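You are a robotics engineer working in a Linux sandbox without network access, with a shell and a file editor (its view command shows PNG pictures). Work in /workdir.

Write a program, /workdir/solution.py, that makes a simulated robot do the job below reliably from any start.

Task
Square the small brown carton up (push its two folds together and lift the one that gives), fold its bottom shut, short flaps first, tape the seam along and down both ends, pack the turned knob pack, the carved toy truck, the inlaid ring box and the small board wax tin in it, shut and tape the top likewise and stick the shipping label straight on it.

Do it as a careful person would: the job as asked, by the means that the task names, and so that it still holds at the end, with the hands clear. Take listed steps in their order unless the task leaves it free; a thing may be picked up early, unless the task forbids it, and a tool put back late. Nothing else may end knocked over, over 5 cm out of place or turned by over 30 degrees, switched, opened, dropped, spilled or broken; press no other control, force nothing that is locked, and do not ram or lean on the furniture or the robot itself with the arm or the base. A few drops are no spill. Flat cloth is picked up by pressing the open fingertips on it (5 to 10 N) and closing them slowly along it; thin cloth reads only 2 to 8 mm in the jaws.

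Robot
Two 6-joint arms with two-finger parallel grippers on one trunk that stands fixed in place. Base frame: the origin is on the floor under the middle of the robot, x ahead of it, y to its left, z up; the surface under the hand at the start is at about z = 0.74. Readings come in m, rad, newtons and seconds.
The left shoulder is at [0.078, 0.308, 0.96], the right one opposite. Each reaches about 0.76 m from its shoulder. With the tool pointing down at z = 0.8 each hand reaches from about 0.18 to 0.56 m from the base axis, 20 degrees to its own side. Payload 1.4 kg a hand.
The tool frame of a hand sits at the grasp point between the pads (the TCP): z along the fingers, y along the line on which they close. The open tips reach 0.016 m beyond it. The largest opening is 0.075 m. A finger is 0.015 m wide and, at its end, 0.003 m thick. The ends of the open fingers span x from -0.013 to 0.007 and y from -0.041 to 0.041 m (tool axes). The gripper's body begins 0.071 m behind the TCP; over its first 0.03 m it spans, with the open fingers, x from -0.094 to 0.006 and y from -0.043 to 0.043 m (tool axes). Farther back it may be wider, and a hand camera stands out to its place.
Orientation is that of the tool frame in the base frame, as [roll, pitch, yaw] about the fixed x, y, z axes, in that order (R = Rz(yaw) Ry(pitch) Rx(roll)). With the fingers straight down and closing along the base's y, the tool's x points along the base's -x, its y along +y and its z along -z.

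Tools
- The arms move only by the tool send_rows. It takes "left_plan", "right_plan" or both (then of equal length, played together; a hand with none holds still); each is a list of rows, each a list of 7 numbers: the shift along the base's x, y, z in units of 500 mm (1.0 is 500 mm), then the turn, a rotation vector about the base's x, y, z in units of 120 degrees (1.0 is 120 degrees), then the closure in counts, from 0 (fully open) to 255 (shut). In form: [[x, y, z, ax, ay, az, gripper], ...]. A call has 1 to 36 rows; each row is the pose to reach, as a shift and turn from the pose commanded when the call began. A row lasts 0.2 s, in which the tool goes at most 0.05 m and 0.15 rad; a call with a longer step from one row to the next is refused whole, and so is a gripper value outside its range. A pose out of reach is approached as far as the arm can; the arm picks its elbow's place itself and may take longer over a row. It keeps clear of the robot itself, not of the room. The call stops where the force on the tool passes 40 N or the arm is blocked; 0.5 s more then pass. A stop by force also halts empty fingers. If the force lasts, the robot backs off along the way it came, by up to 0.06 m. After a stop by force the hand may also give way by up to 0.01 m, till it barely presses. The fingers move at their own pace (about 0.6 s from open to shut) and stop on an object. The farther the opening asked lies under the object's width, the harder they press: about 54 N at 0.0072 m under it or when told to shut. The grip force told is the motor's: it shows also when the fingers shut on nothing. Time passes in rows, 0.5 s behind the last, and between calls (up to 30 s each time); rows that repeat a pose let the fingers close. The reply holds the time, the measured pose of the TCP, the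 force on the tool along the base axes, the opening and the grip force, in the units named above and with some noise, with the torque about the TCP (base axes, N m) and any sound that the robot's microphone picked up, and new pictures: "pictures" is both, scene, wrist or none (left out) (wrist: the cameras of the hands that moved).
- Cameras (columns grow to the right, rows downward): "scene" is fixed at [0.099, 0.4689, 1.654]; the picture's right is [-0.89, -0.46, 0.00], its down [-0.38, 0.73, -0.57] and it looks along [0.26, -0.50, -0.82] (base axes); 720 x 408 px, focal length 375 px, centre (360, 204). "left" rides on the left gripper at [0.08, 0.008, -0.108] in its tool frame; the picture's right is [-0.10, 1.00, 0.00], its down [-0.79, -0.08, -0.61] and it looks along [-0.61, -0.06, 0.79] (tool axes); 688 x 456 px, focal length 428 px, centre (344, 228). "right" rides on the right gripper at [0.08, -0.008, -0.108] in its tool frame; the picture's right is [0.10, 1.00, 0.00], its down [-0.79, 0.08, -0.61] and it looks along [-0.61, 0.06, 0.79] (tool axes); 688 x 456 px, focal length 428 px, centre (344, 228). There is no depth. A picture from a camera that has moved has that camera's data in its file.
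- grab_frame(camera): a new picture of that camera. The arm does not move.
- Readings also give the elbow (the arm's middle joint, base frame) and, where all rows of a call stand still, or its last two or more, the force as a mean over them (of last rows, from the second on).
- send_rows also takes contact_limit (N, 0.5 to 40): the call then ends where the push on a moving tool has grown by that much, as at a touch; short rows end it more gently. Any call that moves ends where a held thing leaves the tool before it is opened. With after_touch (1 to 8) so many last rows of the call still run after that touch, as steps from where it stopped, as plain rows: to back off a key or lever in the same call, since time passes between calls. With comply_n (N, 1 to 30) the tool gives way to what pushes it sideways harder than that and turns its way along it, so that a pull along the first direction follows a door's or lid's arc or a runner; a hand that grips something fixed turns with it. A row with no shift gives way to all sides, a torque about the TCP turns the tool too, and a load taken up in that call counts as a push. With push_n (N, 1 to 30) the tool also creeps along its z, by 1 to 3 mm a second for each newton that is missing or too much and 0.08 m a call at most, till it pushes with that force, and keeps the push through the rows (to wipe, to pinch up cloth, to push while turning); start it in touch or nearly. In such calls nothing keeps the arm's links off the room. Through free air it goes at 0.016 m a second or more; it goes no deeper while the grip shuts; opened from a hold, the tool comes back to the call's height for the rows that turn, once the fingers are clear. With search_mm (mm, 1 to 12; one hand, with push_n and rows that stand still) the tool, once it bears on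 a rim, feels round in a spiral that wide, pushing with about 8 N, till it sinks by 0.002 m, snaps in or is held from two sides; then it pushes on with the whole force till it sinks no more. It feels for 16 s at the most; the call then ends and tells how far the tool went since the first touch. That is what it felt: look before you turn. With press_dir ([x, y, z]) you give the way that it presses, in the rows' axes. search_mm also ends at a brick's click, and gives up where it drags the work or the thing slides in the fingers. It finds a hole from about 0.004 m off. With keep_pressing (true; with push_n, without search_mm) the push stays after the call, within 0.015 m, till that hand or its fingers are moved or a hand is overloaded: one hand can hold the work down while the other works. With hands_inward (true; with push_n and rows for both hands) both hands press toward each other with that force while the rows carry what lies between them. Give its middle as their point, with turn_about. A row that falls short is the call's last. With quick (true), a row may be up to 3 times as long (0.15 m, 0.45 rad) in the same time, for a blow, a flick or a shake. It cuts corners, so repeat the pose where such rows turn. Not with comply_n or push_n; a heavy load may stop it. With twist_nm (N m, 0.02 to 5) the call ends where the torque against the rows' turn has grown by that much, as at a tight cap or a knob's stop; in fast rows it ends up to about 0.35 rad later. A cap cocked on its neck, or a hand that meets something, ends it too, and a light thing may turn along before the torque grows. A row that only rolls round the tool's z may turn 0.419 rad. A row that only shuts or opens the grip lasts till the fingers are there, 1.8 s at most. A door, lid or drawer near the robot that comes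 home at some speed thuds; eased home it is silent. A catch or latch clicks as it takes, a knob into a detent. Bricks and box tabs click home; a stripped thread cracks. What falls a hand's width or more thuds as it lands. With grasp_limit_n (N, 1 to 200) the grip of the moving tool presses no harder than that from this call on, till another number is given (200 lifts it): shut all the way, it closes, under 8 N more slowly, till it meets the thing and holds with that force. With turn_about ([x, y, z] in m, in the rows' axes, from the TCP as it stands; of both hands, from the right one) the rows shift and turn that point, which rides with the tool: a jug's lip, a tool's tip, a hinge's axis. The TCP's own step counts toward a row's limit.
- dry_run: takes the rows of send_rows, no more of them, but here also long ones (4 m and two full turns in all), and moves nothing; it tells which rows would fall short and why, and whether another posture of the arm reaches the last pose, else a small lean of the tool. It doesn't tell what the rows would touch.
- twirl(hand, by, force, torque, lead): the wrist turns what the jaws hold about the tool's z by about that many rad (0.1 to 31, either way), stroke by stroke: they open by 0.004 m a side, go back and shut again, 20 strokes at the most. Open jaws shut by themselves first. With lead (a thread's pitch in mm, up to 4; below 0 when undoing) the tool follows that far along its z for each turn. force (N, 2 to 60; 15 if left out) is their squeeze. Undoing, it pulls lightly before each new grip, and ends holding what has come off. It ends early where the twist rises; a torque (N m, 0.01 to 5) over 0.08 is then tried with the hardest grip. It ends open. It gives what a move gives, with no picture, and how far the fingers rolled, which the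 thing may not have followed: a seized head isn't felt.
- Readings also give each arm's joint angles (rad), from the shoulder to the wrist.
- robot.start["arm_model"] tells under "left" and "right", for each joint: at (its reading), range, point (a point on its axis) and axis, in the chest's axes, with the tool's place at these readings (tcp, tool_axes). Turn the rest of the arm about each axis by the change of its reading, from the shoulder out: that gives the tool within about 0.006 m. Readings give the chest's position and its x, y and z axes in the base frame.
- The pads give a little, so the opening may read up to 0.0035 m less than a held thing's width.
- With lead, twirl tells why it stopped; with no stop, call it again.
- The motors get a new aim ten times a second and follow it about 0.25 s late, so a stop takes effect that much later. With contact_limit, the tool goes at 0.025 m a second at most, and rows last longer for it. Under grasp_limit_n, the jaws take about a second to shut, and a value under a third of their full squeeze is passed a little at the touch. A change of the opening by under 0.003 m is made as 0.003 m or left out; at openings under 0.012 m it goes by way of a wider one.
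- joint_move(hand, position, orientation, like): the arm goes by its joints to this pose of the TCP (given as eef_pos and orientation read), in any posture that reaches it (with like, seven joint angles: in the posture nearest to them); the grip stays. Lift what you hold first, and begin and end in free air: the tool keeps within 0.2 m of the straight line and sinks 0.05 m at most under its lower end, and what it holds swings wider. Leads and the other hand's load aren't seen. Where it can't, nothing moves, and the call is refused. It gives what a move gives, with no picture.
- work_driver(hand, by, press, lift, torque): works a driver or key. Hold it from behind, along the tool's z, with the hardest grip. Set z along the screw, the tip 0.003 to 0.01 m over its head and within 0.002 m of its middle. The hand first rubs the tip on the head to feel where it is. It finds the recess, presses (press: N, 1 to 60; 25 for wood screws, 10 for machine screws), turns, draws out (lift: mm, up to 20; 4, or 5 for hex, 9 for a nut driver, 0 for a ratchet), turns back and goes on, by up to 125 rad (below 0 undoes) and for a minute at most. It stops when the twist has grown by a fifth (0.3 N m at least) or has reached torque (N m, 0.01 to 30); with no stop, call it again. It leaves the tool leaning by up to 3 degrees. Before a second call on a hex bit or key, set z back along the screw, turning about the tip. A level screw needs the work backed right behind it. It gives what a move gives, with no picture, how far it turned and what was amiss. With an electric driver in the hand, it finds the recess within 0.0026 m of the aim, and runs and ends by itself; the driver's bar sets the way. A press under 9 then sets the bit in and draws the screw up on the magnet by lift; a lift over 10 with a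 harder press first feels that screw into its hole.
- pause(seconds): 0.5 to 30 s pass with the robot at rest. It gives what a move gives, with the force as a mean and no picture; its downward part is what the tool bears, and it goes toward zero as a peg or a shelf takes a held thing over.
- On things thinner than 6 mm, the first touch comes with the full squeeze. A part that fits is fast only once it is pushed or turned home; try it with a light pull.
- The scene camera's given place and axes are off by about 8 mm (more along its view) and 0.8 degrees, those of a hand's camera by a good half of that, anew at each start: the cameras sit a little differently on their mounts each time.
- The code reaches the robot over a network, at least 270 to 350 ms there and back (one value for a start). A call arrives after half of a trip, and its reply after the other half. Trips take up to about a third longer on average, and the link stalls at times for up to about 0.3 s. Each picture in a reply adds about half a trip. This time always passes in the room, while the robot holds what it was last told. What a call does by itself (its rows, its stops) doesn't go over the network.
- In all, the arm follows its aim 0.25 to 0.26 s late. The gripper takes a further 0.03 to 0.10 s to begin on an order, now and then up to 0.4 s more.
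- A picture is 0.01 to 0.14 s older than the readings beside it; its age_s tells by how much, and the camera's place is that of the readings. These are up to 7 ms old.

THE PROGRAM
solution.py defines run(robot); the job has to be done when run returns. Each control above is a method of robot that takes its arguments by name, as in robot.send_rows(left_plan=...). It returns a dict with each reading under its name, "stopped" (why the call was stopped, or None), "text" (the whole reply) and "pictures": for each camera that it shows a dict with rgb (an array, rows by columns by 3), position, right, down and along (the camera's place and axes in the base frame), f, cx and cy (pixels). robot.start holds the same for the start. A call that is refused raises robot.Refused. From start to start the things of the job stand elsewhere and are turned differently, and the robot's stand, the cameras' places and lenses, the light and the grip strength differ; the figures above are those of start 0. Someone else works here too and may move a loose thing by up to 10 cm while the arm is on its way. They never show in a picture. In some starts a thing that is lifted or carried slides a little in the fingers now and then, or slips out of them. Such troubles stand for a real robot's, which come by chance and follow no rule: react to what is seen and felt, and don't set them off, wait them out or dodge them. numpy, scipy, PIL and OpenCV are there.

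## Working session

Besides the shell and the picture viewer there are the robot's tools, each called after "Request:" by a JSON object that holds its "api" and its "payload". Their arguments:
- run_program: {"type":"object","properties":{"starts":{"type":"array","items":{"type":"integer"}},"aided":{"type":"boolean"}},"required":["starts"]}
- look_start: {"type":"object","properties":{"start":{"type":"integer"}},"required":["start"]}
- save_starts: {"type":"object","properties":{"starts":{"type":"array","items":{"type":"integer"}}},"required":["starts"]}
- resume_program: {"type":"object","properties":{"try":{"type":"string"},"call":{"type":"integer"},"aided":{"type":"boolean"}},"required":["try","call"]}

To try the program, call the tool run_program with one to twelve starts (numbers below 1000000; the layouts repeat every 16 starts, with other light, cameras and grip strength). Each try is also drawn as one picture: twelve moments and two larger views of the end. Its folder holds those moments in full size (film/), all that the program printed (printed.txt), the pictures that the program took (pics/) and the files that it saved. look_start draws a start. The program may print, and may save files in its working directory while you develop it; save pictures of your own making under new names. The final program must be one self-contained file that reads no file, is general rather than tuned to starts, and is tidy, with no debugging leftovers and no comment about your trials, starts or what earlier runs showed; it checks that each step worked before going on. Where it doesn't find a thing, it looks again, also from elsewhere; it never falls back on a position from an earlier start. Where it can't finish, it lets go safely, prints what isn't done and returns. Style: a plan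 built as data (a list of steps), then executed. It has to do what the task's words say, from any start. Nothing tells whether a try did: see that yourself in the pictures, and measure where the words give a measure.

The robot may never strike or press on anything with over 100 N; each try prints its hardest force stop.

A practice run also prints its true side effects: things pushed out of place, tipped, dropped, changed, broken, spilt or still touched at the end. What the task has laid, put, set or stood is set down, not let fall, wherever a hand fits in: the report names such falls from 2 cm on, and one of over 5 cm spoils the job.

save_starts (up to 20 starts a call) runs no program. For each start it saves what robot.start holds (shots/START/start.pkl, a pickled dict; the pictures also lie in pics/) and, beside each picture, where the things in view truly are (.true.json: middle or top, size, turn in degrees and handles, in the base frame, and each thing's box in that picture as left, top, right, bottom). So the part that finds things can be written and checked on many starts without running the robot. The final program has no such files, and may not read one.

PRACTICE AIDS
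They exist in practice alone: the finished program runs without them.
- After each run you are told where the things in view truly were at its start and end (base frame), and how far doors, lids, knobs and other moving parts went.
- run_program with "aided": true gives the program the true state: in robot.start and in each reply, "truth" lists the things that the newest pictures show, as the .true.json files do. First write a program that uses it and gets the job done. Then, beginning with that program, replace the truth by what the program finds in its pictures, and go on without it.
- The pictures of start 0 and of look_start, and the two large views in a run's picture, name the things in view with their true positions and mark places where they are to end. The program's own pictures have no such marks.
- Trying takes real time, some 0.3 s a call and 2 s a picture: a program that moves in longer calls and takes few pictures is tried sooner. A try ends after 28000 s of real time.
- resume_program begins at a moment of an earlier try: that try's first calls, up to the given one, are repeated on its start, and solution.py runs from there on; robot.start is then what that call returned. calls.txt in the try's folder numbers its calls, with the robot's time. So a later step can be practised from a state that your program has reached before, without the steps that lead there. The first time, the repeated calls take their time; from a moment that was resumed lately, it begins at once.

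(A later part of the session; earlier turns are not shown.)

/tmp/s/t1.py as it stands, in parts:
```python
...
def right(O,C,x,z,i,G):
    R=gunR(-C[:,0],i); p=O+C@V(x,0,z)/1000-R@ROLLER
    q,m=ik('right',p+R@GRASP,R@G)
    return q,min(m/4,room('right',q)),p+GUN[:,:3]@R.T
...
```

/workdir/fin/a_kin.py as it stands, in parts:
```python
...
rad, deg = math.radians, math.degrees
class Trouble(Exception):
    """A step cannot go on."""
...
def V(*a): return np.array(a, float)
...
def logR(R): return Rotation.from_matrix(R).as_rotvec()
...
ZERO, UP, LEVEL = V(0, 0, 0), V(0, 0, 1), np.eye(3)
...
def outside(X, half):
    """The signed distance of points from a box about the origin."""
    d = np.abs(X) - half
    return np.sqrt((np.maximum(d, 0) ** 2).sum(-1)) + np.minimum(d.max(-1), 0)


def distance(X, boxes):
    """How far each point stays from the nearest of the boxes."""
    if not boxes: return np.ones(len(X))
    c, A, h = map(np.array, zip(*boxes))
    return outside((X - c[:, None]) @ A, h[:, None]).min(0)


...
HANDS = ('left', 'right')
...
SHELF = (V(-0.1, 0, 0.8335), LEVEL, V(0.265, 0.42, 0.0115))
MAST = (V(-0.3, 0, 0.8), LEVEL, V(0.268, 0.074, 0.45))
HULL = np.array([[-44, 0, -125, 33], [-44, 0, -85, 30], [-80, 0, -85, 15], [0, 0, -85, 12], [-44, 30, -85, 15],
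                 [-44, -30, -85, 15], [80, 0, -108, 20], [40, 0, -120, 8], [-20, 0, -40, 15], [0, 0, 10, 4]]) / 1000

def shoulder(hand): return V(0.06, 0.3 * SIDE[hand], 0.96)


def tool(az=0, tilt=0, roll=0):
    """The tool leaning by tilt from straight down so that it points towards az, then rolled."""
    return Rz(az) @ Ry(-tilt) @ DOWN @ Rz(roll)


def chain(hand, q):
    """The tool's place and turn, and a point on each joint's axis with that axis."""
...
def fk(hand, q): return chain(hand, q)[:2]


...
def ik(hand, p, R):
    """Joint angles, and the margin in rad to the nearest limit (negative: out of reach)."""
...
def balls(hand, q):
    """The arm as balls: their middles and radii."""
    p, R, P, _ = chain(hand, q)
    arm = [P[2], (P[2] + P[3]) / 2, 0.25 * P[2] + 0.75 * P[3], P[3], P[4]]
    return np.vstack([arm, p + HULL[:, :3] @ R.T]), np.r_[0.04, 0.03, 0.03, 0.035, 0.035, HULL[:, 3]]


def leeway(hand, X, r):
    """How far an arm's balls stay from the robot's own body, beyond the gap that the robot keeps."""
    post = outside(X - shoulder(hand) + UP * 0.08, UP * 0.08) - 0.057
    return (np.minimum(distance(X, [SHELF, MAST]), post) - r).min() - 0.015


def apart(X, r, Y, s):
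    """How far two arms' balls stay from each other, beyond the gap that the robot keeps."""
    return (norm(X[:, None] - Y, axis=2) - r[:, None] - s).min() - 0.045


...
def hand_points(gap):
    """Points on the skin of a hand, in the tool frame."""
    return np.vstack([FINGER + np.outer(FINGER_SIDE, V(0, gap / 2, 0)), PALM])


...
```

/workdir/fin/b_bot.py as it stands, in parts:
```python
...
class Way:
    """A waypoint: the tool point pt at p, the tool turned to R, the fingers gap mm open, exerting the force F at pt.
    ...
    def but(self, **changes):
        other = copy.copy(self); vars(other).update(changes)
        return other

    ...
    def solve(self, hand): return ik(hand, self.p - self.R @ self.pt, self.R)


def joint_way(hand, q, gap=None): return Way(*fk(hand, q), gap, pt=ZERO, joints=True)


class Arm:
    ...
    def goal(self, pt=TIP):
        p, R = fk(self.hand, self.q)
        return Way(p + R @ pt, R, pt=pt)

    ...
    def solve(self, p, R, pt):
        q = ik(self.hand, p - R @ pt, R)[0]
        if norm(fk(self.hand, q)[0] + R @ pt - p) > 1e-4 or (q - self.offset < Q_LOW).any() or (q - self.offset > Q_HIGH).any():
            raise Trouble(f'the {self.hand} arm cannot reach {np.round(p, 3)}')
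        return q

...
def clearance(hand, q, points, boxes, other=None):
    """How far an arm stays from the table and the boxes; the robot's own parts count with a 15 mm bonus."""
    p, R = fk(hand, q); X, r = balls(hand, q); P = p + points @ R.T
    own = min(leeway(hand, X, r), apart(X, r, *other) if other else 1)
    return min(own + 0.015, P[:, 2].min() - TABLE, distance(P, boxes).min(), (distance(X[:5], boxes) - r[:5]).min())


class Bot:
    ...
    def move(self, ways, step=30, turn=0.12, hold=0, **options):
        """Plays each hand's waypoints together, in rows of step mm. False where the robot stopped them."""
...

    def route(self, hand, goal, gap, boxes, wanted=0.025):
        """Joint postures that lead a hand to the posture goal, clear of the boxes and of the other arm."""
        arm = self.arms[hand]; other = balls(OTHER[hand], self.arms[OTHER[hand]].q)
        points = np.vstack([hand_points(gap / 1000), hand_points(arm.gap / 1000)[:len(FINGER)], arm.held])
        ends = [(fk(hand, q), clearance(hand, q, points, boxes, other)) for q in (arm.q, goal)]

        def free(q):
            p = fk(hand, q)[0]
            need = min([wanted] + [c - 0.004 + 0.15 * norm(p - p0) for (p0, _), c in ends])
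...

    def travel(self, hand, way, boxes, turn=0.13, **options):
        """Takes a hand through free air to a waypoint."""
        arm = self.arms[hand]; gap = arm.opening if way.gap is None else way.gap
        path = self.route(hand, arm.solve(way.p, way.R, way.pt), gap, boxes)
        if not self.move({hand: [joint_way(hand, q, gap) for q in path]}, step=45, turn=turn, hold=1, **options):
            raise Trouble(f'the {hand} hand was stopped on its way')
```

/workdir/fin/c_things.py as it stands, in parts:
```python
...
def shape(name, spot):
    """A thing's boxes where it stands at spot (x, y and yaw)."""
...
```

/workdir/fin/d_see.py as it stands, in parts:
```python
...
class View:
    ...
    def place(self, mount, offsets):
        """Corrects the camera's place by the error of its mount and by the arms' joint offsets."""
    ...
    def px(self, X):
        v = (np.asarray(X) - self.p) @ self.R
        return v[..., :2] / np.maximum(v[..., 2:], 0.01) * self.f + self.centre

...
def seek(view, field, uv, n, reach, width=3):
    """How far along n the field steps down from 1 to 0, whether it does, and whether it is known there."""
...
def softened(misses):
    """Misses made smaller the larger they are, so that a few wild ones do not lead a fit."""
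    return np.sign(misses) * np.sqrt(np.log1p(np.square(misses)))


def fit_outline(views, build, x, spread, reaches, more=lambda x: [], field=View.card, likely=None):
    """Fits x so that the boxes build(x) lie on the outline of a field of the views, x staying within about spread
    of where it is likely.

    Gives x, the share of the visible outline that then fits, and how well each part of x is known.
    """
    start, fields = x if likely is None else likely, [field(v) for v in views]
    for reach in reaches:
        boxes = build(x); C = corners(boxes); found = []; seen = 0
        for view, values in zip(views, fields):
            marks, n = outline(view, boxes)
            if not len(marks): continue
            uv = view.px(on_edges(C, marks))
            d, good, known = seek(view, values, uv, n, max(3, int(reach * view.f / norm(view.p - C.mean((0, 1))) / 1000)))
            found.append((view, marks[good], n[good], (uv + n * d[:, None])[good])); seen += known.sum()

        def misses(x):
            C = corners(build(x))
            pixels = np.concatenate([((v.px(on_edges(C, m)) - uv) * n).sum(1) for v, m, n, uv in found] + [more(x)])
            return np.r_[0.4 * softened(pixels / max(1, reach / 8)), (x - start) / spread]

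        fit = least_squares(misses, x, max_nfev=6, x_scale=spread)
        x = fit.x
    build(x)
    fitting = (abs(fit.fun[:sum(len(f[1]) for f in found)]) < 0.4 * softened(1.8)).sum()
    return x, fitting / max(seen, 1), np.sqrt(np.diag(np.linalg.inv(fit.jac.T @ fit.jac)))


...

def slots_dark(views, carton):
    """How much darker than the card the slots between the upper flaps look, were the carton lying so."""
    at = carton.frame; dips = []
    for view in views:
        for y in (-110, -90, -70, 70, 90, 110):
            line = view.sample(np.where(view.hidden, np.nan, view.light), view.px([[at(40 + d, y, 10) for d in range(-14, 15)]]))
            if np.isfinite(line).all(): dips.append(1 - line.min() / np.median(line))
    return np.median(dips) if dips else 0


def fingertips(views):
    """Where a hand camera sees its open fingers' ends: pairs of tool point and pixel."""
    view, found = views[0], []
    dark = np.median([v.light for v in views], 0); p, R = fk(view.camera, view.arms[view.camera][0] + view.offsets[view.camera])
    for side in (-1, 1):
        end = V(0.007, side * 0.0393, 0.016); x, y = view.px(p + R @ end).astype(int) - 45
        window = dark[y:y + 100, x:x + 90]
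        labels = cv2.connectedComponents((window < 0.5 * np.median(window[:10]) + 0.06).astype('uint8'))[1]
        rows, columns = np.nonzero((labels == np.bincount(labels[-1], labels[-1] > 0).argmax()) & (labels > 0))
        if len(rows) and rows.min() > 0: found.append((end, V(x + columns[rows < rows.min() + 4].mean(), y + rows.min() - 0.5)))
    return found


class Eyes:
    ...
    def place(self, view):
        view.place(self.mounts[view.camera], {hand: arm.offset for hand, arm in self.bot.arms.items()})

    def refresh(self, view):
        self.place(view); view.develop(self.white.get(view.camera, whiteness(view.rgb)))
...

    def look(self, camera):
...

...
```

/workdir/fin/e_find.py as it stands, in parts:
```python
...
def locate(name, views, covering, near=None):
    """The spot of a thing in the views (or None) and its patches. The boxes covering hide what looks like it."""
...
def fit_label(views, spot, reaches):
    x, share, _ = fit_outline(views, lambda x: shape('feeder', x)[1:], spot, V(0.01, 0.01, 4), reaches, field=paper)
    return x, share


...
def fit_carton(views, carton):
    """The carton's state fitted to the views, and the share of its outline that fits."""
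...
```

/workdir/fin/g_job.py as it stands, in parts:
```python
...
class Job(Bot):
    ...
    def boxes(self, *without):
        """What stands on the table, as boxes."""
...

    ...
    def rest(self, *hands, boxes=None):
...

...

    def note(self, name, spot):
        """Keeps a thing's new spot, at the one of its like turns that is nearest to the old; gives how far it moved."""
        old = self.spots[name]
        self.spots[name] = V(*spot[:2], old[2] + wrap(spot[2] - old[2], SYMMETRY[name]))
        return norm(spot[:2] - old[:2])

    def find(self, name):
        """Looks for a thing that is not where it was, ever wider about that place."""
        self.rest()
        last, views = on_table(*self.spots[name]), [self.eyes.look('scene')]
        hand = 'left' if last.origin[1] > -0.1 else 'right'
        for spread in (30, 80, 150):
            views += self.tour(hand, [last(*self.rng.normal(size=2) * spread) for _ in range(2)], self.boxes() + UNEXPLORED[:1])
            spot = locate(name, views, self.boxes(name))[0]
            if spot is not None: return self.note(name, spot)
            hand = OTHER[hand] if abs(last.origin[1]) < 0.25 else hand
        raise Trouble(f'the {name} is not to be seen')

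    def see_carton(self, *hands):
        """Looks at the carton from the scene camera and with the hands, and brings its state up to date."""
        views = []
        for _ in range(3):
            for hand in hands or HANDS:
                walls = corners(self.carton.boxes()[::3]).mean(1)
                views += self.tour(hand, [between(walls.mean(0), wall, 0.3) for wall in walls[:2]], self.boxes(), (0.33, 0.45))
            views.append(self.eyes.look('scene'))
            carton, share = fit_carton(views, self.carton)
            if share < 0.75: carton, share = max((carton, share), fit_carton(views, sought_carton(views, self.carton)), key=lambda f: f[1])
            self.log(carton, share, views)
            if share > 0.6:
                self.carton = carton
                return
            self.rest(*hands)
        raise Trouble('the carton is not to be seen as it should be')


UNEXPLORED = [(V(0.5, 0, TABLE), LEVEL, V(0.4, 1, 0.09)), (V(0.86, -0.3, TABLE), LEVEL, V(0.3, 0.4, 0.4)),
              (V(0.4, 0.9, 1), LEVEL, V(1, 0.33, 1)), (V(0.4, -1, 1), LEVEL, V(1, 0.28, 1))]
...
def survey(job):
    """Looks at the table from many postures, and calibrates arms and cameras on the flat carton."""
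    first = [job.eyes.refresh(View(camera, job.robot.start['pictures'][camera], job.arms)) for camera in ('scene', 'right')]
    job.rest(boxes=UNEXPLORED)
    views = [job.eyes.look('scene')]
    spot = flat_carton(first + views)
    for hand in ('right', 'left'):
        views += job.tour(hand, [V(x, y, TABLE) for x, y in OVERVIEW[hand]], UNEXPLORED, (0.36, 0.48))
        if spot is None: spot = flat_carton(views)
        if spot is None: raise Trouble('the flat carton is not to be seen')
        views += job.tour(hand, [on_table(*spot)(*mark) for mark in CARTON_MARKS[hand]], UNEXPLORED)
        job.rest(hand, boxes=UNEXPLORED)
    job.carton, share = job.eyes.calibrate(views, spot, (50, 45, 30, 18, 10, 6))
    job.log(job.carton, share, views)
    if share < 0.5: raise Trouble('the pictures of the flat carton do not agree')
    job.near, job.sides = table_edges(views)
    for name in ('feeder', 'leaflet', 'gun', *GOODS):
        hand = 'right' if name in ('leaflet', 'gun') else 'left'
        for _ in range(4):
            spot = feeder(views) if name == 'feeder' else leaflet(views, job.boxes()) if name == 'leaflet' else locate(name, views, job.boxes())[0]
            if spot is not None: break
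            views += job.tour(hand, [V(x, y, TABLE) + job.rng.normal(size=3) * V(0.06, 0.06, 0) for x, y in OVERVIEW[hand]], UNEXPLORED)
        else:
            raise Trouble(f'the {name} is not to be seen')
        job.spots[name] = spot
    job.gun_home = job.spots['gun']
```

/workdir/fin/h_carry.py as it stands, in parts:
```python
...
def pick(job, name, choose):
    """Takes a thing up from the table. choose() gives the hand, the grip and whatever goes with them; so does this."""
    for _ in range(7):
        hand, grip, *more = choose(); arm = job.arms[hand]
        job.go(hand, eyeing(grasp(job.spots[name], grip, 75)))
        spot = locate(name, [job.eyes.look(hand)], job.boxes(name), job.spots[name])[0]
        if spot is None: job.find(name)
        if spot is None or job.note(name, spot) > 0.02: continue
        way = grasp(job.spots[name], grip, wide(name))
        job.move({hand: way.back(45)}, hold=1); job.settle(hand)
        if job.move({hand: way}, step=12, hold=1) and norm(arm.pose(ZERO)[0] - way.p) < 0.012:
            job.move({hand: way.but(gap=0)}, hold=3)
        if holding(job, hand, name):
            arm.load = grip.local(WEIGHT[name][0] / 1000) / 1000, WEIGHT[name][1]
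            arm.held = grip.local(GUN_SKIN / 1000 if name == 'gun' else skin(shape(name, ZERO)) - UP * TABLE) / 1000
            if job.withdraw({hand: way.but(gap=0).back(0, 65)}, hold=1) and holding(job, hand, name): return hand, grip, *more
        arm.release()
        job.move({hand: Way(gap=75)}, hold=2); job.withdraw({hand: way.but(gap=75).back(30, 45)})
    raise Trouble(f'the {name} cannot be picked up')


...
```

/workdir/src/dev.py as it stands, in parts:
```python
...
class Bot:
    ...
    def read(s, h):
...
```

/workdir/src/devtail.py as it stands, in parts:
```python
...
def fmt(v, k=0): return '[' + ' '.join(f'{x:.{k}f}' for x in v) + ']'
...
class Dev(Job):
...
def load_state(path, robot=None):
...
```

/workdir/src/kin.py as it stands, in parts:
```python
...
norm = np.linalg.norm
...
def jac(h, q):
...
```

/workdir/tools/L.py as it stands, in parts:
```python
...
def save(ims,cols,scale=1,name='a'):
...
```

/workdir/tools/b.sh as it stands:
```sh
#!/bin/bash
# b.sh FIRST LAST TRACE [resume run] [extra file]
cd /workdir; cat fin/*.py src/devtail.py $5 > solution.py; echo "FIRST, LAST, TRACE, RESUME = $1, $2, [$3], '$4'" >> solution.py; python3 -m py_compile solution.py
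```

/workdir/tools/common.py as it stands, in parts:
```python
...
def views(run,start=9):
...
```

View /workdir/pics/a.png

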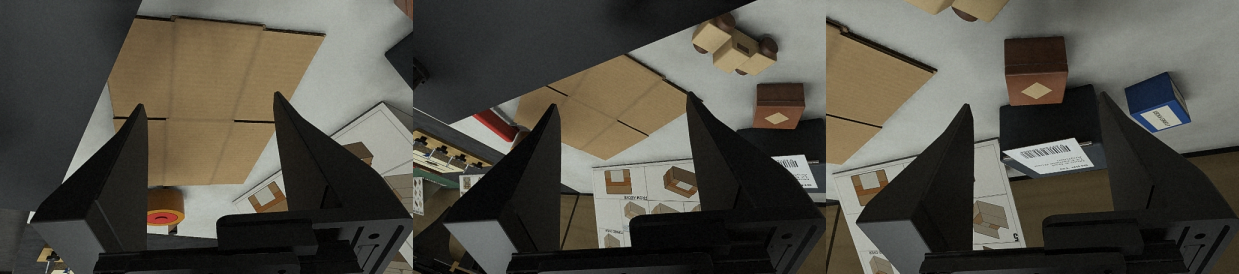

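```bash
cd /workdir && cat > src/x_dry.py <<'E'

def run(robot):
    job = Dev(robot); job.rest(boxes=UNEXPLORED); rng = job.rng; out = []
    mode = int(round(robot.start['left_eef_pos'][0] * 1e4)) % 1 if False else (0 if abs(robot.start['left_eef_pos'][0] - 0.2872) < 2e-4 else 1)
    def row(a, p, R): return [*map(float, (p - a.sent[0]) / 0.5), *map(float, logR(R @ a.sent[1].T) / rad(120)), 255]
    for block in range(1 if mode == 0 else 6):
        if mode:
            job.rest(boxes=UNEXPLORED)
            while True:
                w = Way(V(rng.uniform(0.28, 0.45), rng.uniform(-0.35, -0.1), rng.uniform(0.9, 1.02)), tool(rng.uniform(-30, 130), rng.uniform(0, 60), rng.uniform(-100, 100)), 0)
                q, m = w.solve('right')
                if m > 0.2 and clearance('right', q, hand_points(0), UNEXPLORED) > 0.04: break
            job.travel('right', w, UNEXPLORED)
        a = job.left; q0 = a.q
        for k in range(420 if mode == 0 else 60):
            for _ in range(5000):
                p = V(rng.uniform(0.16, 0.4), rng.uniform(-0.3, 0.1), rng.uniform(0.75, 0.98)) if mode == 0 else job.right.goal().p + rng.normal(size=3) * 0.08
                R = tool(rng.uniform(-110, 30), rng.uniform(0, 80), rng.uniform(-120, 120)); q, m = ik('left', p, R)
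                if m < 0.05: continue
                if mode == 0 and -0.03 < leeway('left', *balls('left', q)) < 0.04: break
                if mode == 1 and leeway('left', *balls('left', q)) > 0.05 and apart(*balls('left', q), *balls('right', job.right.q)) < 0: break
            qm = q.copy(); qm[1:4] = q0[1:4] if mode == 0 else qm[1:4]
            if mode == 1: qm[0] -= 0.7
            else:
                q2, m2 = ik('left', p + V(0.09, 0.03, 0.06), R)
                if m2 > 0: qm = q2
            Q = [q0 + (qm - q0) * j / 10 for j in range(1, 11)] + [qm + (q - qm) * j / 26 for j in range(1, 27)]
            try: r = robot.dry_run(left_plan=[row(a, *fk('left', x)) for x in Q])
            except robot.Refused as e: continue
            out.append((np.array(Q), job.right.q_read, r['text']))
    pickle.dump(out, open('id.pkl', 'wb')); print(mode, len(out), sum('meet' in o[2] for o in out))
E
tools/b.sh 0 0 "" "" src/x_dry.py
```

```text
(no output)
```

Request:
{"api": "run_program", "payload": {"starts": [0,9]}}

```text
start 0: the program ran to its end; ended at 148 s after 422 calls; force stops 0; side effects: none; picture: runs/065_start0/film.png
truly, at the start (base frame, m): small brown carton middle [0.506, -0.221, 0.742], turned -89.0 degrees; turned knob pack middle [0.447, 0.208, 0.758], turned -175.0 degrees; small brown carton inside top [0.461, -0.222, 0.818], turned -89.0 degrees; carved toy truck middle [0.492, 0.017, 0.759], turned 97.0 degrees; inlaid ring box middle [0.363, -0.055, 0.759], turned -13.0 degrees; small board wax tin middle [0.323, 0.085, 0.755], turned -37.0 degrees; shipping label middle [0.594, 0.043, 0.815], turned -102.0 degrees; small brown carton left bottom flap middle [0.42, -0.188, 0.748], turned to 0.0 degrees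 (shut 90.0, open 0.0); small brown carton front bottom flap middle [0.417, -0.223, 0.742], turned to 0.0 degrees (shut 90.0, open 0.0); small brown carton left wall middle [0.505, -0.186, 0.748], turned to 2.0 degrees (shut 90.0, open 0.0); small brown carton back bottom flap middle [0.42, -0.373, 0.751], turned to 0.0 degrees (shut 90.0, open 0.0); small brown carton back wall middle [0.509, -0.371, 0.751], turned to 178.0 degrees (shut 90.0, open 0.0); small brown carton left top flap middle [0.59, -0.184, 0.748], turned to 0.0 degrees (shut 90.0, open 0.0); small brown carton front top flap middle [0.595, -0.219, 0.742], turned to 0.0 degrees (shut 90.0, open 0.0); small brown carton back top flap middle [0.598, -0.369, 0.751], turned to 0.0 degrees (shut 90.0, open 0.0); label feeder middle [0.619, 0.038, 0.777], turned -102.0 degrees
truly, at the end (base frame, m): small brown carton middle [0.506, -0.221, 0.742], turned -89.0 degrees; turned knob pack middle [0.447, 0.208, 0.758], turned -175.0 degrees; small brown carton inside top [0.461, -0.222, 0.818], turned -89.0 degrees; carved toy truck middle [0.492, 0.017, 0.759], turned 97.0 degrees; inlaid ring box middle [0.363, -0.055, 0.759], turned -13.0 degrees; small board wax tin middle [0.323, 0.085, 0.755], turned -37.0 degrees; shipping label middle [0.594, 0.043, 0.815], turned -102.0 degrees; small brown carton back bottom flap middle [0.42, -0.373, 0.751], turned to 0.0 degrees (shut 90.0, open 0.0); small brown carton right bottom flap middle [0.425, -0.408, 0.744], turned to -0.0 degrees (shut 90.0, open 0.0); small brown carton back wall middle [0.509, -0.371, 0.751], turned to 178.0 degrees (shut 90.0, open 0.0); red tape gun middle [0.485, -0.604, 0.769], turned 28.0 degrees; small brown carton front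 bottom flap middle [0.417, -0.223, 0.742], turned to 0.0 degrees (shut 90.0, open 0.0); small brown carton left bottom flap middle [0.42, -0.188, 0.748], turned to 0.0 degrees (shut 90.0, open 0.0); small brown carton back top flap middle [0.598, -0.369, 0.751], turned to 0.0 degrees (shut 90.0, open 0.0); small brown carton left wall middle [0.505, -0.186, 0.748], turned to 2.0 degrees (shut 90.0, open 0.0)
truly, parts that move: small brown carton left bottom flap turns from 90 (shut) to 0 (open) degrees: 0 at the start, 0 to 0 on the way, 0 at the end; small brown carton front bottom flap turns from 90 (shut) to 0 (open) degrees: 0 at the start, 0 to 0 on the way, 0 at the end; small brown carton left wall turns from 90 (shut) to 0 (open) degrees: 2 at the start, 2 to 2 on the way, 2 at the end; small brown carton back bottom flap turns from 90 (shut) to 0 (open) degrees: 0 at the start, 0 to 0 on the way, 0 at the end; small brown carton back wall turns from 90 (shut) to 0 (open) degrees: 178 at the start, 178 to 178 on the way, 178 at the end; small brown carton left top flap turns from 90 (shut) to 0 (open) degrees: 0 at the start, 0 to 0 on the way, 0 at the end; small brown carton front top flap turns from 90 (shut) to 0 (open) degrees: 0 at the start, 0 to 0 on the way, 0 at the end; small brown carton back top flap turns from 90 (shut) to 0 (open) degrees: 0 at the start, 0 to 0 on the way, 0 at the end
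0 420 171

start 9: the program ran to its end; ended at 159 s after 373 calls; force stops 0; side effects: none; picture: runs/065_start9/film.png
truly, at the start (base frame, m): small brown carton middle [0.464, -0.133, 0.742], turned -95.0 degrees; turned knob pack middle [0.32, 0.332, 0.758], turned -18.0 degrees; small brown carton inside top [0.419, -0.129, 0.818], turned -95.0 degrees; carved toy truck middle [0.323, 0.158, 0.759], turned -51.0 degrees; inlaid ring box middle [0.426, 0.146, 0.759], turned -104.0 degrees; small board wax tin middle [0.573, 0.263, 0.755], turned -50.0 degrees; shipping label middle [0.575, 0.106, 0.815], turned -115.0 degrees; small brown carton left bottom flap middle [0.382, -0.091, 0.748], turned to 0.0 degrees (shut 90.0, open 0.0); small brown carton front bottom flap middle [0.375, -0.125, 0.742], turned to 0.0 degrees (shut 90.0, open 0.0); small brown carton left wall middle [0.467, -0.098, 0.748], turned to 2.0 degrees (shut 90.0, open 0.0); small brown carton back bottom flap middle [0.362, -0.274, 0.751], turned to 0.0 degrees (shut 90.0, open 0.0); small brown carton left top flap middle [0.552, -0.106, 0.748], turned to 0.0 degrees (shut 90.0, open 0.0); small brown carton back wall middle [0.45, -0.283, 0.751], turned to 178.0 degrees (shut 90.0, open 0.0); small brown carton front top flap middle [0.552, -0.141, 0.742], turned to 0.0 degrees (shut 90.0, open 0.0); label feeder middle [0.599, 0.095, 0.777], turned -115.0 degrees; small brown carton back top flap middle [0.538, -0.291, 0.751], turned to 0.0 degrees (shut 90.0, open 0.0)
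truly, at the end (base frame, m): small brown carton middle [0.464, -0.133, 0.742], turned -95.0 degrees; turned knob pack middle [0.32, 0.332, 0.758], turned -18.0 degrees; small brown carton inside top [0.419, -0.129, 0.818], turned -95.0 degrees; carved toy truck middle [0.323, 0.158, 0.759], turned -51.0 degrees; inlaid ring box middle [0.426, 0.146, 0.759], turned -104.0 degrees; small board wax tin middle [0.573, 0.263, 0.755], turned -50.0 degrees; shipping label middle [0.575, 0.106, 0.815], turned -115.0 degrees; small brown carton left bottom flap middle [0.382, -0.091, 0.748], turned to 0.0 degrees (shut 90.0, open 0.0); small brown carton front bottom flap middle [0.375, -0.125, 0.742], turned to 0.0 degrees (shut 90.0, open 0.0); small brown carton left wall middle [0.467, -0.098, 0.748], turned to 2.0 degrees (shut 90.0, open 0.0); small brown carton back bottom flap middle [0.362, -0.274, 0.751], turned to 0.0 degrees (shut 90.0, open 0.0); small brown carton back wall middle [0.45, -0.283, 0.751], turned to 178.0 degrees (shut 90.0, open 0.0); small brown carton left top flap middle [0.552, -0.106, 0.748], turned to 0.0 degrees (shut 90.0, open 0.0); small brown carton front top flap middle [0.552, -0.141, 0.742], turned to 0.0 degrees (shut 90.0, open 0.0); small brown carton back top flap middle [0.538, -0.291, 0.751], turned to 0.0 degrees (shut 90.0, open 0.0); label feeder middle [0.599, 0.095, 0.777], turned -115.0 degrees
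truly, parts that move: small brown carton left bottom flap turns from 90 (shut) to 0 (open) degrees: 0 at the start, 0 to 0 on the way, 0 at the end; small brown carton front bottom flap turns from 90 (shut) to 0 (open) degrees: 0 at the start, 0 to 0 on the way, 0 at the end; small brown carton left wall turns from 90 (shut) to 0 (open) degrees: 2 at the start, 2 to 2 on the way, 2 at the end; small brown carton back bottom flap turns from 90 (shut) to 0 (open) degrees: 0 at the start, 0 to 0 on the way, 0 at the end; small brown carton left top flap turns from 90 (shut) to 0 (open) degrees: 0 at the start, 0 to 0 on the way, 0 at the end; small brown carton back wall turns from 90 (shut) to 0 (open) degrees: 178 at the start, 178 to 178 on the way, 178 at the end; small brown carton front top flap turns from 90 (shut) to 0 (open) degrees: 0 at the start, 0 to 0 on the way, 0 at the end; small brown carton back top flap turns from 90 (shut) to 0 (open) degrees: 0 at the start, 0 to 0 on the way, 0 at the end
1 360 178
```

```bash
cd /workdir && cat > /tmp/t5.py <<'E'
exec(open('/workdir/tools/L.py').read())
import re
def parse(f):
    B=[];OK=[]
    for Q,qr,t in pickle.load(open(f,'rb')):
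        m=re.search(r'short: row (\d+).*?\(row \d+: ([^;]*);',t)
        if m and 'meet' in m[2]:
            k=int(m[1])-1
            if k>10: B.append(((Q[k]+Q[k-1])/2,qr,m[2]))
        elif not m: OK.append((Q[-1],qr))
    return B,OK
if __name__=='__main__':
  B,OK=parse('runs/065_start0/id.pkl')
  def det(q):
    X,r=balls('left',q);d=distance(X,[SHELF])-r;return d.min()*1e3,d.argmin()
  D=np.array([det(q) for q,_,w in B if 'body' in w]);print(len(D),len(OK),np.percentile(D[:,0],[5,25,50,75,90,97,100]).round(),np.bincount(D[:,1].astype(int)))
  print('ok',np.percentile([det(q)[0] for q,_ in OK],[0,3,10,25,50]).round())
  for q,_,w in sorted(B,key=lambda b:-det(b[0])[0])[:22]:
    X,r=balls('left',q);print(fmt(det(q)),fmt(np.degrees(q)),'elb',fmt(X[0]*1e3),'wr',fmt(X[3]*1e3),'ball',fmt(X[4]*1e3),'cam',fmt(X[11]*1e3),w[-6:])
  B,OK=parse('runs/065_start9/id.pkl')
  def d2(q,qr):
    X,r=balls('left',q);Y,s=balls('right',qr);D=norm(X[:,None]-Y,axis=2)-r[:,None]-s;return (D.min()*1e3,*np.unravel_index(D.argmin(),D.shape))
  D=np.array([d2(q,qr) for q,qr,w in B if 'other' in w]);print(len(D),len(OK),np.percentile(D[:,0],[5,25,50,75,90,97,100]).round());print('ok',np.percentile([d2(*o)[0] for o in OK],[0,3,10,25,50]).round());print(D[np.argsort(-D[:,0])[:12]].round().tolist())
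E
export OMP_NUM_THREADS=1; python3 /tmp/t5.py
```

```text
163 227 [ -3.   7.  25.  40.  46.  49. 114.] [ 0  0  0  5  5  2  1  4  0  1 33 65  3 14 30]
ok [-6.  4. 12. 21. 36.]
[114 10] [91 48 64 61 156 -33] elb [56 85 1138] wr [52 -165 1104] ball [52 -175 1031] cam [134 -67 1055] s body
[86 11] [90 38 76 26 160 20] elb [61 119 1169] wr [63 -130 1128] ball [63 -178 1071] cam [103 -128 951] er arm
[71 11] [85 36 88 -1 128 -17] elb [74 126 1174] wr [93 -111 1089] ball [98 -173 1048] cam [159 -123 936] er arm
[67 14] [77 38 93 -2 109 91] elb [101 123 1169] wr [152 -97 1056] ball [165 -153 1010] cam [87 -248 951] er arm
[55 10] [72 31 101 32 109 -68] elb [108 151 1186] wr [176 -59 1064] ball [181 -77 993] cam [291 0 965] s body
[53 10] [71 16 126 21 123 -60] elb [89 214 1214] wr [153 25 1059] ball [160 4 989] cam [256 102 979] s body
[51 10] [79 42 94 -7 117 -78] elb [98 108 1157] wr [140 -101 1023] ball [151 -157 976] cam [279 -113 959] s body
[50 10] [86 41 87 58 141 -1] elb [74 108 1160] wr [91 -122 1057] ball [91 -115 984] cam [129 14 961] s body
[49 9] [80 19 137 -33 129 102] elb [78 196 1210] wr [104 44 1010] ball [114 -17 970] cam [78 -142 926] s body
[49 13] [59 2 143 8 101 102] elb [75 274 1224] wr [171 112 1056] ball [188 84 990] cam [125 -22 929] s body
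[49 10] [71 34 96 34 92 -66] elb [116 140 1178] wr [190 -72 1063] ball [197 -90 991] cam [294 -20 925] s body
[49 13] [64 6 143 -7 88 -50] elb [80 258 1223] wr [159 98 1044] ball [179 57 986] cam [252 119 888] s body
[48 13] [66 33 100 42 89 -38] elb [126 152 1183] wr [215 -50 1060] ball [218 -56 986] cam [250 58 918] s body
[48 6] [65 15 126 26 93 -78] elb [97 220 1215] wr [183 37 1064] ball [190 21 992] cam [297 85 936] s body
[47 14] [76 11 123 37 108 -45] elb [77 232 1219] wr [130 20 1092] ball [133 9 1019] cam [212 113 977] s body
[46 10] [73 43 111 -50 78 -45] elb [117 110 1155] wr [163 -46 962] ball [184 -115 944] cam [269 -145 841] s body
[46 13] [70 25 107 34 93 -49] elb [106 174 1198] wr [181 -33 1077] ball [187 -49 1005] cam [256 46 935] s body
[46 10] [78 46 86 2 116 -70] elb [104 95 1143] wr [150 -123 1025] ball [161 -175 973] cam [282 -120 941] s body
[46 10] [70 26 124 -23 86 -41] elb [106 172 1197] wr [164 8 1014] ball [184 -47 969] cam [255 -15 856] s body
[46 13] [72 19 118 30 102 -61] elb [92 199 1210] wr [157 -3 1073] ball [162 -19 1001] cam [260 64 954] s body
[45 13] [72 18 118 32 108 -26] elb [91 203 1211] wr [156 0 1076] ball [161 -15 1004] cam [198 103 943] s body
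[45 11] [80 45 82 25 126 -17] elb [95 98 1148] wr [134 -131 1050] ball [140 -166 985] cam [188 -64 906] s body
178 163 [-20.   6.  21.  37.  51.  71. 102.]
ok [-35. -21.  -6.   6.  19.]
[[102.0, 10.0, 4.0], [85.0, 10.0, 7.0], [78.0, 14.0, 10.0], [74.0, 7.0, 4.0], [74.0, 4.0, 13.0], [71.0, 4.0, 13.0], [69.0, 10.0, 5.0], [68.0, 4.0, 13.0], [68.0, 7.0, 10.0], [67.0, 7.0, 5.0], [62.0, 10.0, 10.0], [61.0, 6.0, 7.0]]
```

```bash
cd /workdir && cat > /tmp/t6.py <<'E'
exec(open('/tmp/t5.py').read().split("if __name__")[0])
B,OK=parse('runs/065_start0/id.pkl');B=[b[0] for b in B if 'body' in b[2]];OK=[o[0] for o in OK]
for way,r in pickle.load(open('runs/019_start9/id.pkl','rb')):
    m=re.search(r'short: row (\d+).*?\(row \d+: ([^;]*);',r['text'])
    if m and 'body' in m[2] and int(m[1])>7: k=int(m[1])-1;B.append((ik('left',*way[k])[0]+ik('left',*way[k-1])[0])/2)
    elif not m: OK.append(ik('left',*way[-1])[0])
B2,OK2=parse('runs/065_start9/id.pkl');B2=[b for b in B2 if 'other' in b[2]]
def prep(h,Q): c=[chain(h,q) for q in Q];return np.array([x[0] for x in c]),np.array([x[1] for x in c]),np.array([x[2] for x in c])
A=prep('left',B+OK);L=prep('left',[b[0] for b in B2]+[o[0] for o in OK2]);Rr=prep('right',[b[1] for b in B2]+[o[1] for o in OK2])
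def bl(S,x):
    p,R,P=S;H=x[8:].reshape(-1,4);H=np.vstack([H,H[abs(H0[:,1])>0]*V(1,-1,1,1)])/1000
    arm=np.stack([P[:,2],(P[:,2]+P[:,3])/2,.25*P[:,2]+.75*P[:,3],P[:,3],P[:,4]],1)
    return np.concatenate([arm,p[:,None]+np.einsum('nij,kj->nki',R,H[:,:3])],1),np.r_[x[:5]/1000,H[:,3]]
H0=np.array([[-44,0,-125,33],[-44,0,-85,30],[-80,0,-85,15],[0,0,-85,12],[-44,40,-85,20],[80,0,-108,20],[40,0,-120,8],[-20,30,-40,15],[0,35,10,4],[-44,70,-100,10]],float)
def dist(x):
    X,r=bl(A,x);c,_,h=SHELF;post=outside(X-shoulder('left')+UP*.08,UP*.08)-.057;post2=outside(X-shoulder('right')+UP*.08,UP*.08)-.057
    d=(np.minimum(np.minimum(outside(X-c,h),outside(X-MAST[0],MAST[2])),np.minimum(post,post2))-r).min(1)*1e3-x[5]
    X,r=bl(L,x);Y,s=bl(Rr,x);e=(norm(X[:,:,None]-Y[:,None],axis=3)-r[:,None]-s).min((1,2))*1e3-x[6]
    return d,e
x0=np.r_[40,30,30,35,35,15,20,0,H0.ravel()]
def res(x):
    d,e=dist(x);n,m=len(B),len(B2)
    return np.r_[softened(np.r_[d[:n]/3,np.minimum(d[n:],0)/3,e[:m]/8,np.minimum(e[m:],0)/8]),(x-x0)/25,x[8:].reshape(-1,4)[H0[:,1]==0,1]*3]
best=None
for s in range(3):
    f=least_squares(res,x0+np.random.default_rng(s).normal(size=len(x0))*6*(s>0),max_nfev=40)
    if best is None or f.cost<best.cost:best=f
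x=best.x;print(best.cost,x[:8].round(),x[8:].reshape(-1,4).round().tolist());d,e=dist(x)
for a,n in((d,len(B)),(e,len(B2))):print(n,np.percentile(a[:n],[2,10,50,90,97,99,100]).round(),np.percentile(a[n:],[0,2,10]).round())
E
export OMP_NUM_THREADS=1; python3 /tmp/t6.py
```

```text
223.52147271552636 [40. 30. 30. 46. 33.  9. -3. -0.] [[-105.0, -0.0, -127.0, 16.0], [-48.0, -0.0, -106.0, 15.0], [-90.0, -0.0, -55.0, 12.0], [20.0, 0.0, -60.0, 8.0], [-72.0, 50.0, -50.0, 12.0], [95.0, 0.0, -110.0, 8.0], [47.0, -0.0, -131.0, 10.0], [-11.0, 46.0, -36.0, 14.0], [2.0, 27.0, 12.0, 9.0], [-57.0, 81.0, -106.0, -0.0]]
227 [-24. -10.   0.   7.  11.  16.  19.] [-17.  -6.   4.]
178 [-14.  -7.   2.  20.  37.  40.  43.] [-16. -10.  -6.]
```

```bash
cd /workdir && cat > /tmp/t7.py <<'E'
exec(open('/workdir/tools/L.py').read())
ims=[]
for f in ('064_start4/s4','064_start4/fail','064_start0/fail','064_start10/s6','064_start13/s4','064_start0/s4'):
    j=load_state(f'runs/{f}.pkl');v=[v for v in j.views if v.camera=='scene'][-1];j.eyes.place(v)
    for h in HANDS:
        q,gap=v.arms[h];p,R=fk(h,q+v.offsets[h]);c=v.px(p+R@V(-.03,0,-.08)).astype(int)
        if not(60<c[0]<660 and 60<c[1]<348):continue
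        im=cv2.resize(v.rgb[c[1]-60:c[1]+60,c[0]-60:c[0]+60],None,fx=3.3,fy=3.3,interpolation=cv2.INTER_CUBIC);im=(255*(im/255)**.55).astype('uint8')
        for P,col in((hand_points(gap),(255,0,255)),(V((-57,81,-106),(-57,-81,-106),(-105,0,-127))/1000,(0,255,0))):
            for u in (v.px(p+P@R.T)-c+60.5)*3.3: cv2.circle(im,tuple(map(int,u)),1 if col[0] else 3,col,-1)
        ims.append(im)
save(ims[:8],4)
E
export OMP_NUM_THREADS=1; python3 /tmp/t7.py
```

```text
(no output)
```

View /workdir/pics/a.png

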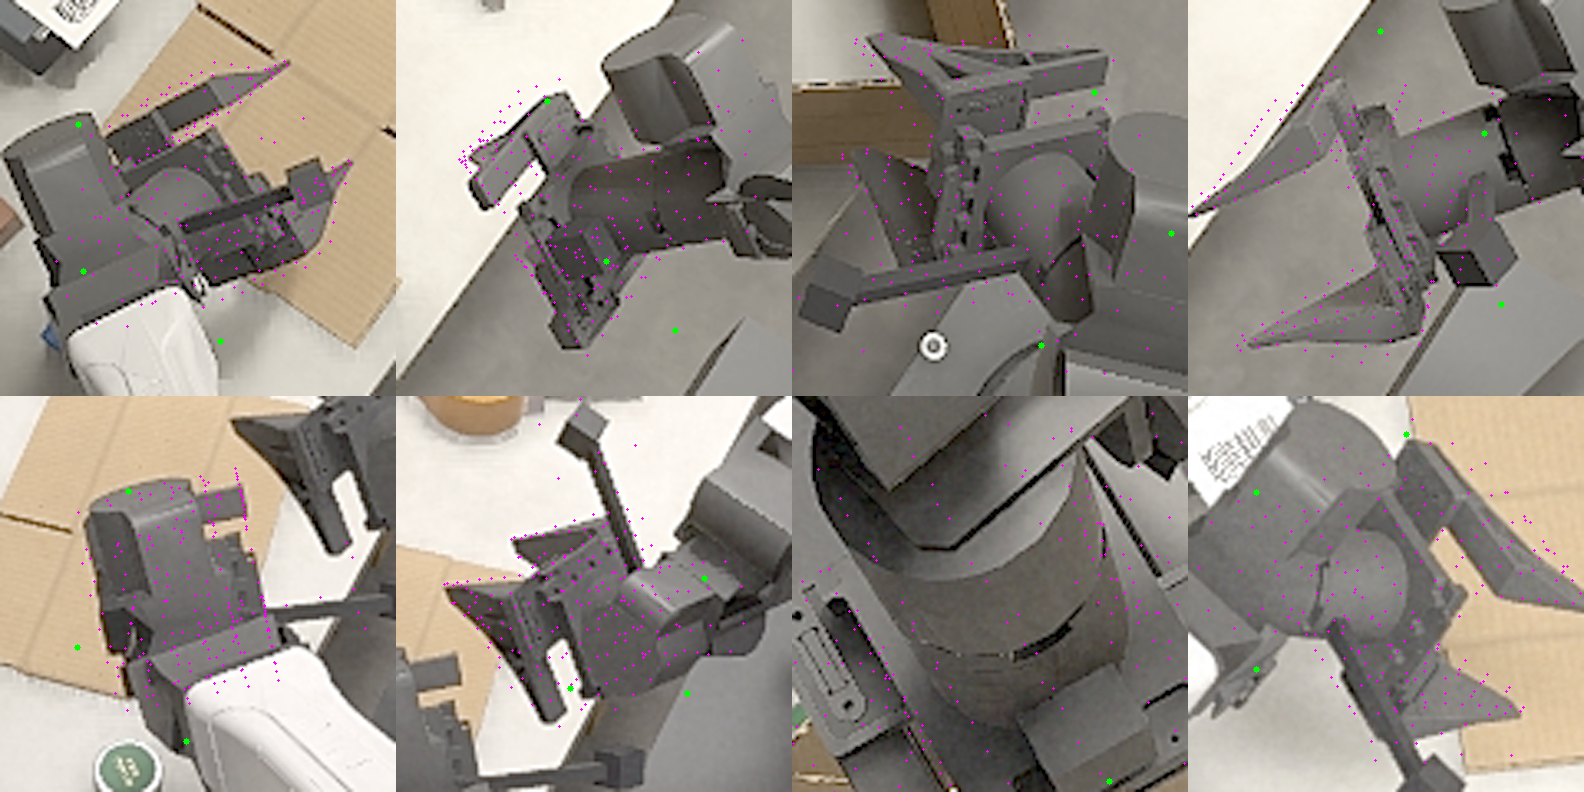

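```bash
cd /workdir && cat > /tmp/t8.py <<'E'
src=open('/tmp/t6.py').read()
exec(src.split("def bl")[0])
# boxes for the hand, as corner points with one radius
def bl(S,x):
    p,R,P=S;H=x[8:].reshape(-1,4);H=np.vstack([H,H[abs(H0[:,1])>0]*V(1,-1,1,1)])/1000
    arm=np.stack([P[:,2],.7*P[:,2]+.3*P[:,3],.45*P[:,2]+.55*P[:,3],.2*P[:,2]+.8*P[:,3],P[:,3],P[:,4]],1)
    return np.concatenate([arm,p[:,None]+np.einsum('nij,kj->nki',R,H[:,:3])],1),np.r_[x[[0,1,1,2,3,4]]/1000,H[:,3]]
H0=np.array([[-44,0,-125,33],[-80,0,-90,15],[-80,55,-70,15],[-10,55,-70,15],[-45,60,-95,15],[85,0,-108,20],[35,0,-120,12],[-20,45,-35,15],[0,30,8,10]],float)
exec("def dist"+src.split("def dist")[1].split("x0=")[0].replace("np.minimum(post,post2)","post"))
x0=np.r_[40,35,35,40,35,10,10,0,H0.ravel()];n,m=len(B),len(B2)
def res(x):
    d,e=dist(x);a=lambda v:np.where(v>0,2*v,v)
    return np.r_[a(d[:n])/6,np.minimum(d[n:],0)/6,a(e[:m])/12,np.minimum(e[m:],0)/12,(x-x0)/15,x[8:].reshape(-1,4)[H0[:,1]==0,1]*3]
x=min((least_squares(res,x0+np.random.default_rng(s).normal(size=len(x0))*6*(s>0),max_nfev=40,loss='soft_l1') for s in range(3)),key=lambda f:f.cost).x.round()
print(x[:8],x[8:].reshape(-1,4).astype(int).tolist());d,e=dist(x)
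for a,k in((d,n),(e,m)):print(k,np.percentile(a[:k],[2,10,50,90,97,99,100]).round(),np.percentile(a[k:],[0,2,10]).round())
T=prep('left',np.radians([[75,53,69,26,103,-38],[72,58,63,37,110,-22],[70,67,56,34,109,-24]]));A=T;print(dist(x)[0])
E
export OMP_NUM_THREADS=1; python3 /tmp/t8.py
```

```text
[40. 73. 35. 46. 36.  9.  1.  0.] [[-32, 0, -102, 8], [-112, 0, -128, 17], [-78, 47, -45, 13], [-8, 49, -37, 12], [-47, 71, -100, 8], [88, 1, -109, 16], [44, 0, -133, 9], [-49, 27, -5, 9], [3, 29, 13, 8]]
227 [-21. -13.  -2.   5.   9.  13.  30.] [-35.  -8.   0.]
178 [-22. -15.  -2.  10.  20.  29.  41.] [-18. -14.  -9.]
[ 3.56048617 12.77988505 23.89150971]
```

```bash
cd /workdir && python3 - <<'E'
import re
p='fin/a_kin.py';s=open(p).read()
a=s.index("HULL =");b=s.index("def shoulder")
s=s[:a]+'''HULL = np.array([(x, side * y, z, r) for x, y, z, r in (      # the hand as the robot sees it when it keeps clear of itself
    (-40, 0, -115, 25), (-112, 0, -128, 17), (-78, 47, -45, 13), (-8, 49, -37, 12), (-47, 71, -100, 10), (88, 0, -109, 16),
    (44, 0, -133, 9), (-49, 27, -5, 9), (3, 29, 13, 8)) for side in {1, -1 if y else 1}]) / 1000


'''+s[b:]
s=s.replace("""    arm = [P[2], (P[2] + P[3]) / 2, 0.25 * P[2] + 0.75 * P[3], P[3], P[4]]
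    return np.vstack([arm, p + HULL[:, :3] @ R.T]), np.r_[0.04, 0.03, 0.03, 0.035, 0.035, HULL[:, 3]]""","""    arm = [P[2], 0.55 * P[2] + 0.45 * P[3], 0.22 * P[2] + 0.78 * P[3], P[3], P[4]]
    return np.vstack([arm, p + HULL[:, :3] @ R.T]), np.r_[0.04, 0.05, 0.04, 0.045, 0.036, HULL[:, 3]]""")
s=s.replace("post) - r).min() - 0.015","post) - r).min() - 0.011").replace("- r[:, None] - s).min() - 0.045","- r[:, None] - s).min() - 0.016")
open(p,'w').write(s)

p='fin/b_bot.py';s=open(p).read()
s=s.replace("def route(self, hand, goal, gap, boxes, wanted=0.025):","def route(self, hand, goal, gap, boxes, wanted):")
a=s.index("        path = self.route(")
s=s[:a]+'''        for wanted in (0.025, 0.045, 0.06):
            path = self.route(hand, arm.solve(way.p, way.R, way.pt), gap, boxes, wanted)
            if self.move({hand: [joint_way(hand, q, gap) for q in path]}, step=45, turn=turn, hold=1): return
            if self.reply['stopped']: break
        raise Trouble(f'the {hand} hand was stopped on its way')
'''
s=s.replace("def travel(self, hand, way, boxes, turn=0.13, **options):","def travel(self, hand, way, boxes, turn=0.13):")
open(p,'w').write(s)

p='fin/d_see.py';s=open(p).read()
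s=s.replace("""            d, good, known = seek(view, values, uv, n, max(3, int(reach * view.f / norm(view.p - C.mean((0, 1))) / 1000)))
            found.append((view, marks[good], n[good], (uv + n * d[:, None])[good])); seen += known.sum()
""","""            mm = view.f / norm(view.p - C.mean((0, 1))) / 1000
            d, good, known = seek(view, values, uv, n, max(3, int(reach * mm)))
            found.append((view, marks[good], n[good], (uv + n * d[:, None])[good]))
            seen += known.sum(); fitting += (good & (abs(d) < max(2, 3 * mm))).sum()
""").replace("found = []; seen = 0","found = []; seen = fitting = 0")
s=s.replace("""    fitting = (abs(fit.fun[:sum(len(f[1]) for f in found)]) < 0.4 * softened(1.8)).sum()
    return x, fitting / max(seen, 1), np.sqrt(np.diag(np.linalg.inv(fit.jac.T @ fit.jac)))""","    return x, fitting / max(seen, 1)")
s=s.replace("Gives x, the share of the visible outline that then fits, and how well each part of x is known.","Gives x, and the share of the visible outline that then fits.").replace("x, share, _ = fit_outline","x, share = fit_outline")
a=s.index("def slots_dark");b=s.index("def fingertips");s=s[:a]+s[b:]
open(p,'w').write(s)
p='fin/e_find.py';s=open(p).read()
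s=s.replace("""    x, share, _ = fit_outline(views, lambda x: shape('feeder', x)[1:], spot, V(0.01, 0.01, 4), reaches, field=paper)
    return x, share""","""    return fit_outline(views, lambda x: shape('feeder', x)[1:], spot, V(0.01, 0.01, 4), reaches, field=paper)""").replace("x, share, _ = fit_outline","x, share = fit_outline")
open(p,'w').write(s)

p='fin/g_job.py';s=open(p).read()
s=s.replace('''    def note(self''','''    def spot_of(self, name, views, near=None):
        """Where the views show a thing, or None. What has a colour like its own is left out of them."""
        alike = ('carton', 'leaflet', 'toy truck', 'ring box') if name in ('toy truck', 'ring box') else ()
        return locate(name, views, self.boxes(name, *{'carton', *self.spots} - {*alike}), near)[0]

    def note(self''',1)
s=s.replace("locate(name, views, self.boxes(name))[0]","self.spot_of(name, views)").replace("locate(name, views, job.boxes())[0]","job.spot_of(name, views)")
s=s.replace("if share < 0.75: carton","if share < 0.7: carton").replace("if share > 0.6:","if share > 0.5:")
open(p,'w').write(s)
p='fin/h_carry.py';s=open(p).read()
s=s.replace("""    for _ in range(7):
        hand, grip, *more = choose(); arm = job.arms[hand]
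""","""    sought = False
    for _ in range(7):
        hand, grip, *more = choose(); arm = job.arms[hand]
""").replace("""        spot = locate(name, [job.eyes.look(hand)], job.boxes(name), job.spots[name])[0]
        if spot is None: job.find(name)
        if spot is None or job.note(name, spot) > 0.02: continue
""","""        spot = job.spot_of(name, [job.eyes.look(hand)], job.spots[name])
        sought = spot is None and not sought
        if sought: job.find(name)
        if sought or spot is not None and job.note(name, spot) > 0.02: continue
""")
open(p,'w').write(s)
E
cat > /tmp/t9.py <<'E'
exec(open('/tmp/t5.py').read().split("if __name__")[0])
B,OK=parse('runs/065_start0/id.pkl');print(np.percentile([1e3*leeway('left',*balls('left',b[0])) for b in B if 'body' in b[2]],[10,50,90,97,100]).round())
B,OK=parse('runs/065_start9/id.pkl');print(np.percentile([1e3*apart(*balls('left',b[0]),*balls('right',b[1])) for b in B if 'other' in b[2]],[10,50,90,97,100]).round())
for f,n in (('064_start4/fail',5),('064_start0/fail',5),('064_start13/fail',4),('064_start13/s4',5),('064_start10/s5',5)):
    j=load_state(f'runs/{f}.pkl');vs=[j.eyes.refresh(v) for v in j.views[-n:]];print(f,round(fit_carton(vs,j.carton)[1],2),round(fit_carton(vs,j.carton.but(skew=2,lying=True))[1],2))
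E
export OMP_NUM_THREADS=1; python3 /tmp/t9.py; rm /tmp/lay*.pkl; (python3 /tmp/t1.py 1,3,5 >/tmp/o1 2>&1 & python3 /tmp/t1.py 9,11,13 > /tmp/o2 2>&1; wait); cat /tmp/o1 /tmp/o2 | grep -v "#\|Dragg" | cut -c1-150
```

```text
[-12.  -4.   1.   5.  29.]
[-32. -18.  -7.   3.  24.]
064_start4/fail 0.7 0.05
064_start0/fail 0.25 0.91
064_start13/fail 0.84 0.22
064_start13/s4 0.92 0.92
064_start10/s5 0.78 0.17
== 1
  layout [446 -223 -96] [417 -139 -36] [416 -193 -77] [31.9 1.3]
  Squaring -25 75 35 180 29 | 0.1
  Raising -6 41 19 91 0.57 -0.06 -0.02 | 0.1
  cpu 37 t 140
== 3
  layout [411 -267 -95] [409 -151 -42] [393 -234 -89] [6.5 2.3 2.3]
  Squaring -32 73 38 184 30 | 2.3
  Raising -8 42 24 86 0.56 -0.06 -0.01 | 0.6
  cpu 56 t 167
== 5
  layout [419 -146 -62] [435 -127 -39] [441 -119 -79] [2.0]
  Squaring -11 47 35 148 25 | 0.6
  Raising 3 45 20 89 0.32 -0.01 0.00 | 0.5
  cpu 22 t 112
== 9
  layout [428 -97 -73] [437 -117 -37] [440 -86 -78] [1.7]
  Squaring -18 81 36 178 29 | 0.1
  Raising 1 46 20 89 0.30 0.00 0.00 | 0.0
  cpu 22 t 107
== 11
  layout [438 -254 -99] [424 -126 -38] [416 -196 -83] [3.9 1.5]
  Squaring -34 80 37 180 29 | 0.5
  Raising -0 45 20 90 0.06 -0.06 -0.04 | 0.1
  cpu 35 t 137
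== 13
  layout [443 -232 -93] [431 -131 -36] [414 -190 -84] [3.5 2.1]
  Squaring -34 77 37 180 29 | 1.4
  Raising -7 41 20 90 0.13 -0.04 -0.05 | 0.1
  cpu 37 t 136
```

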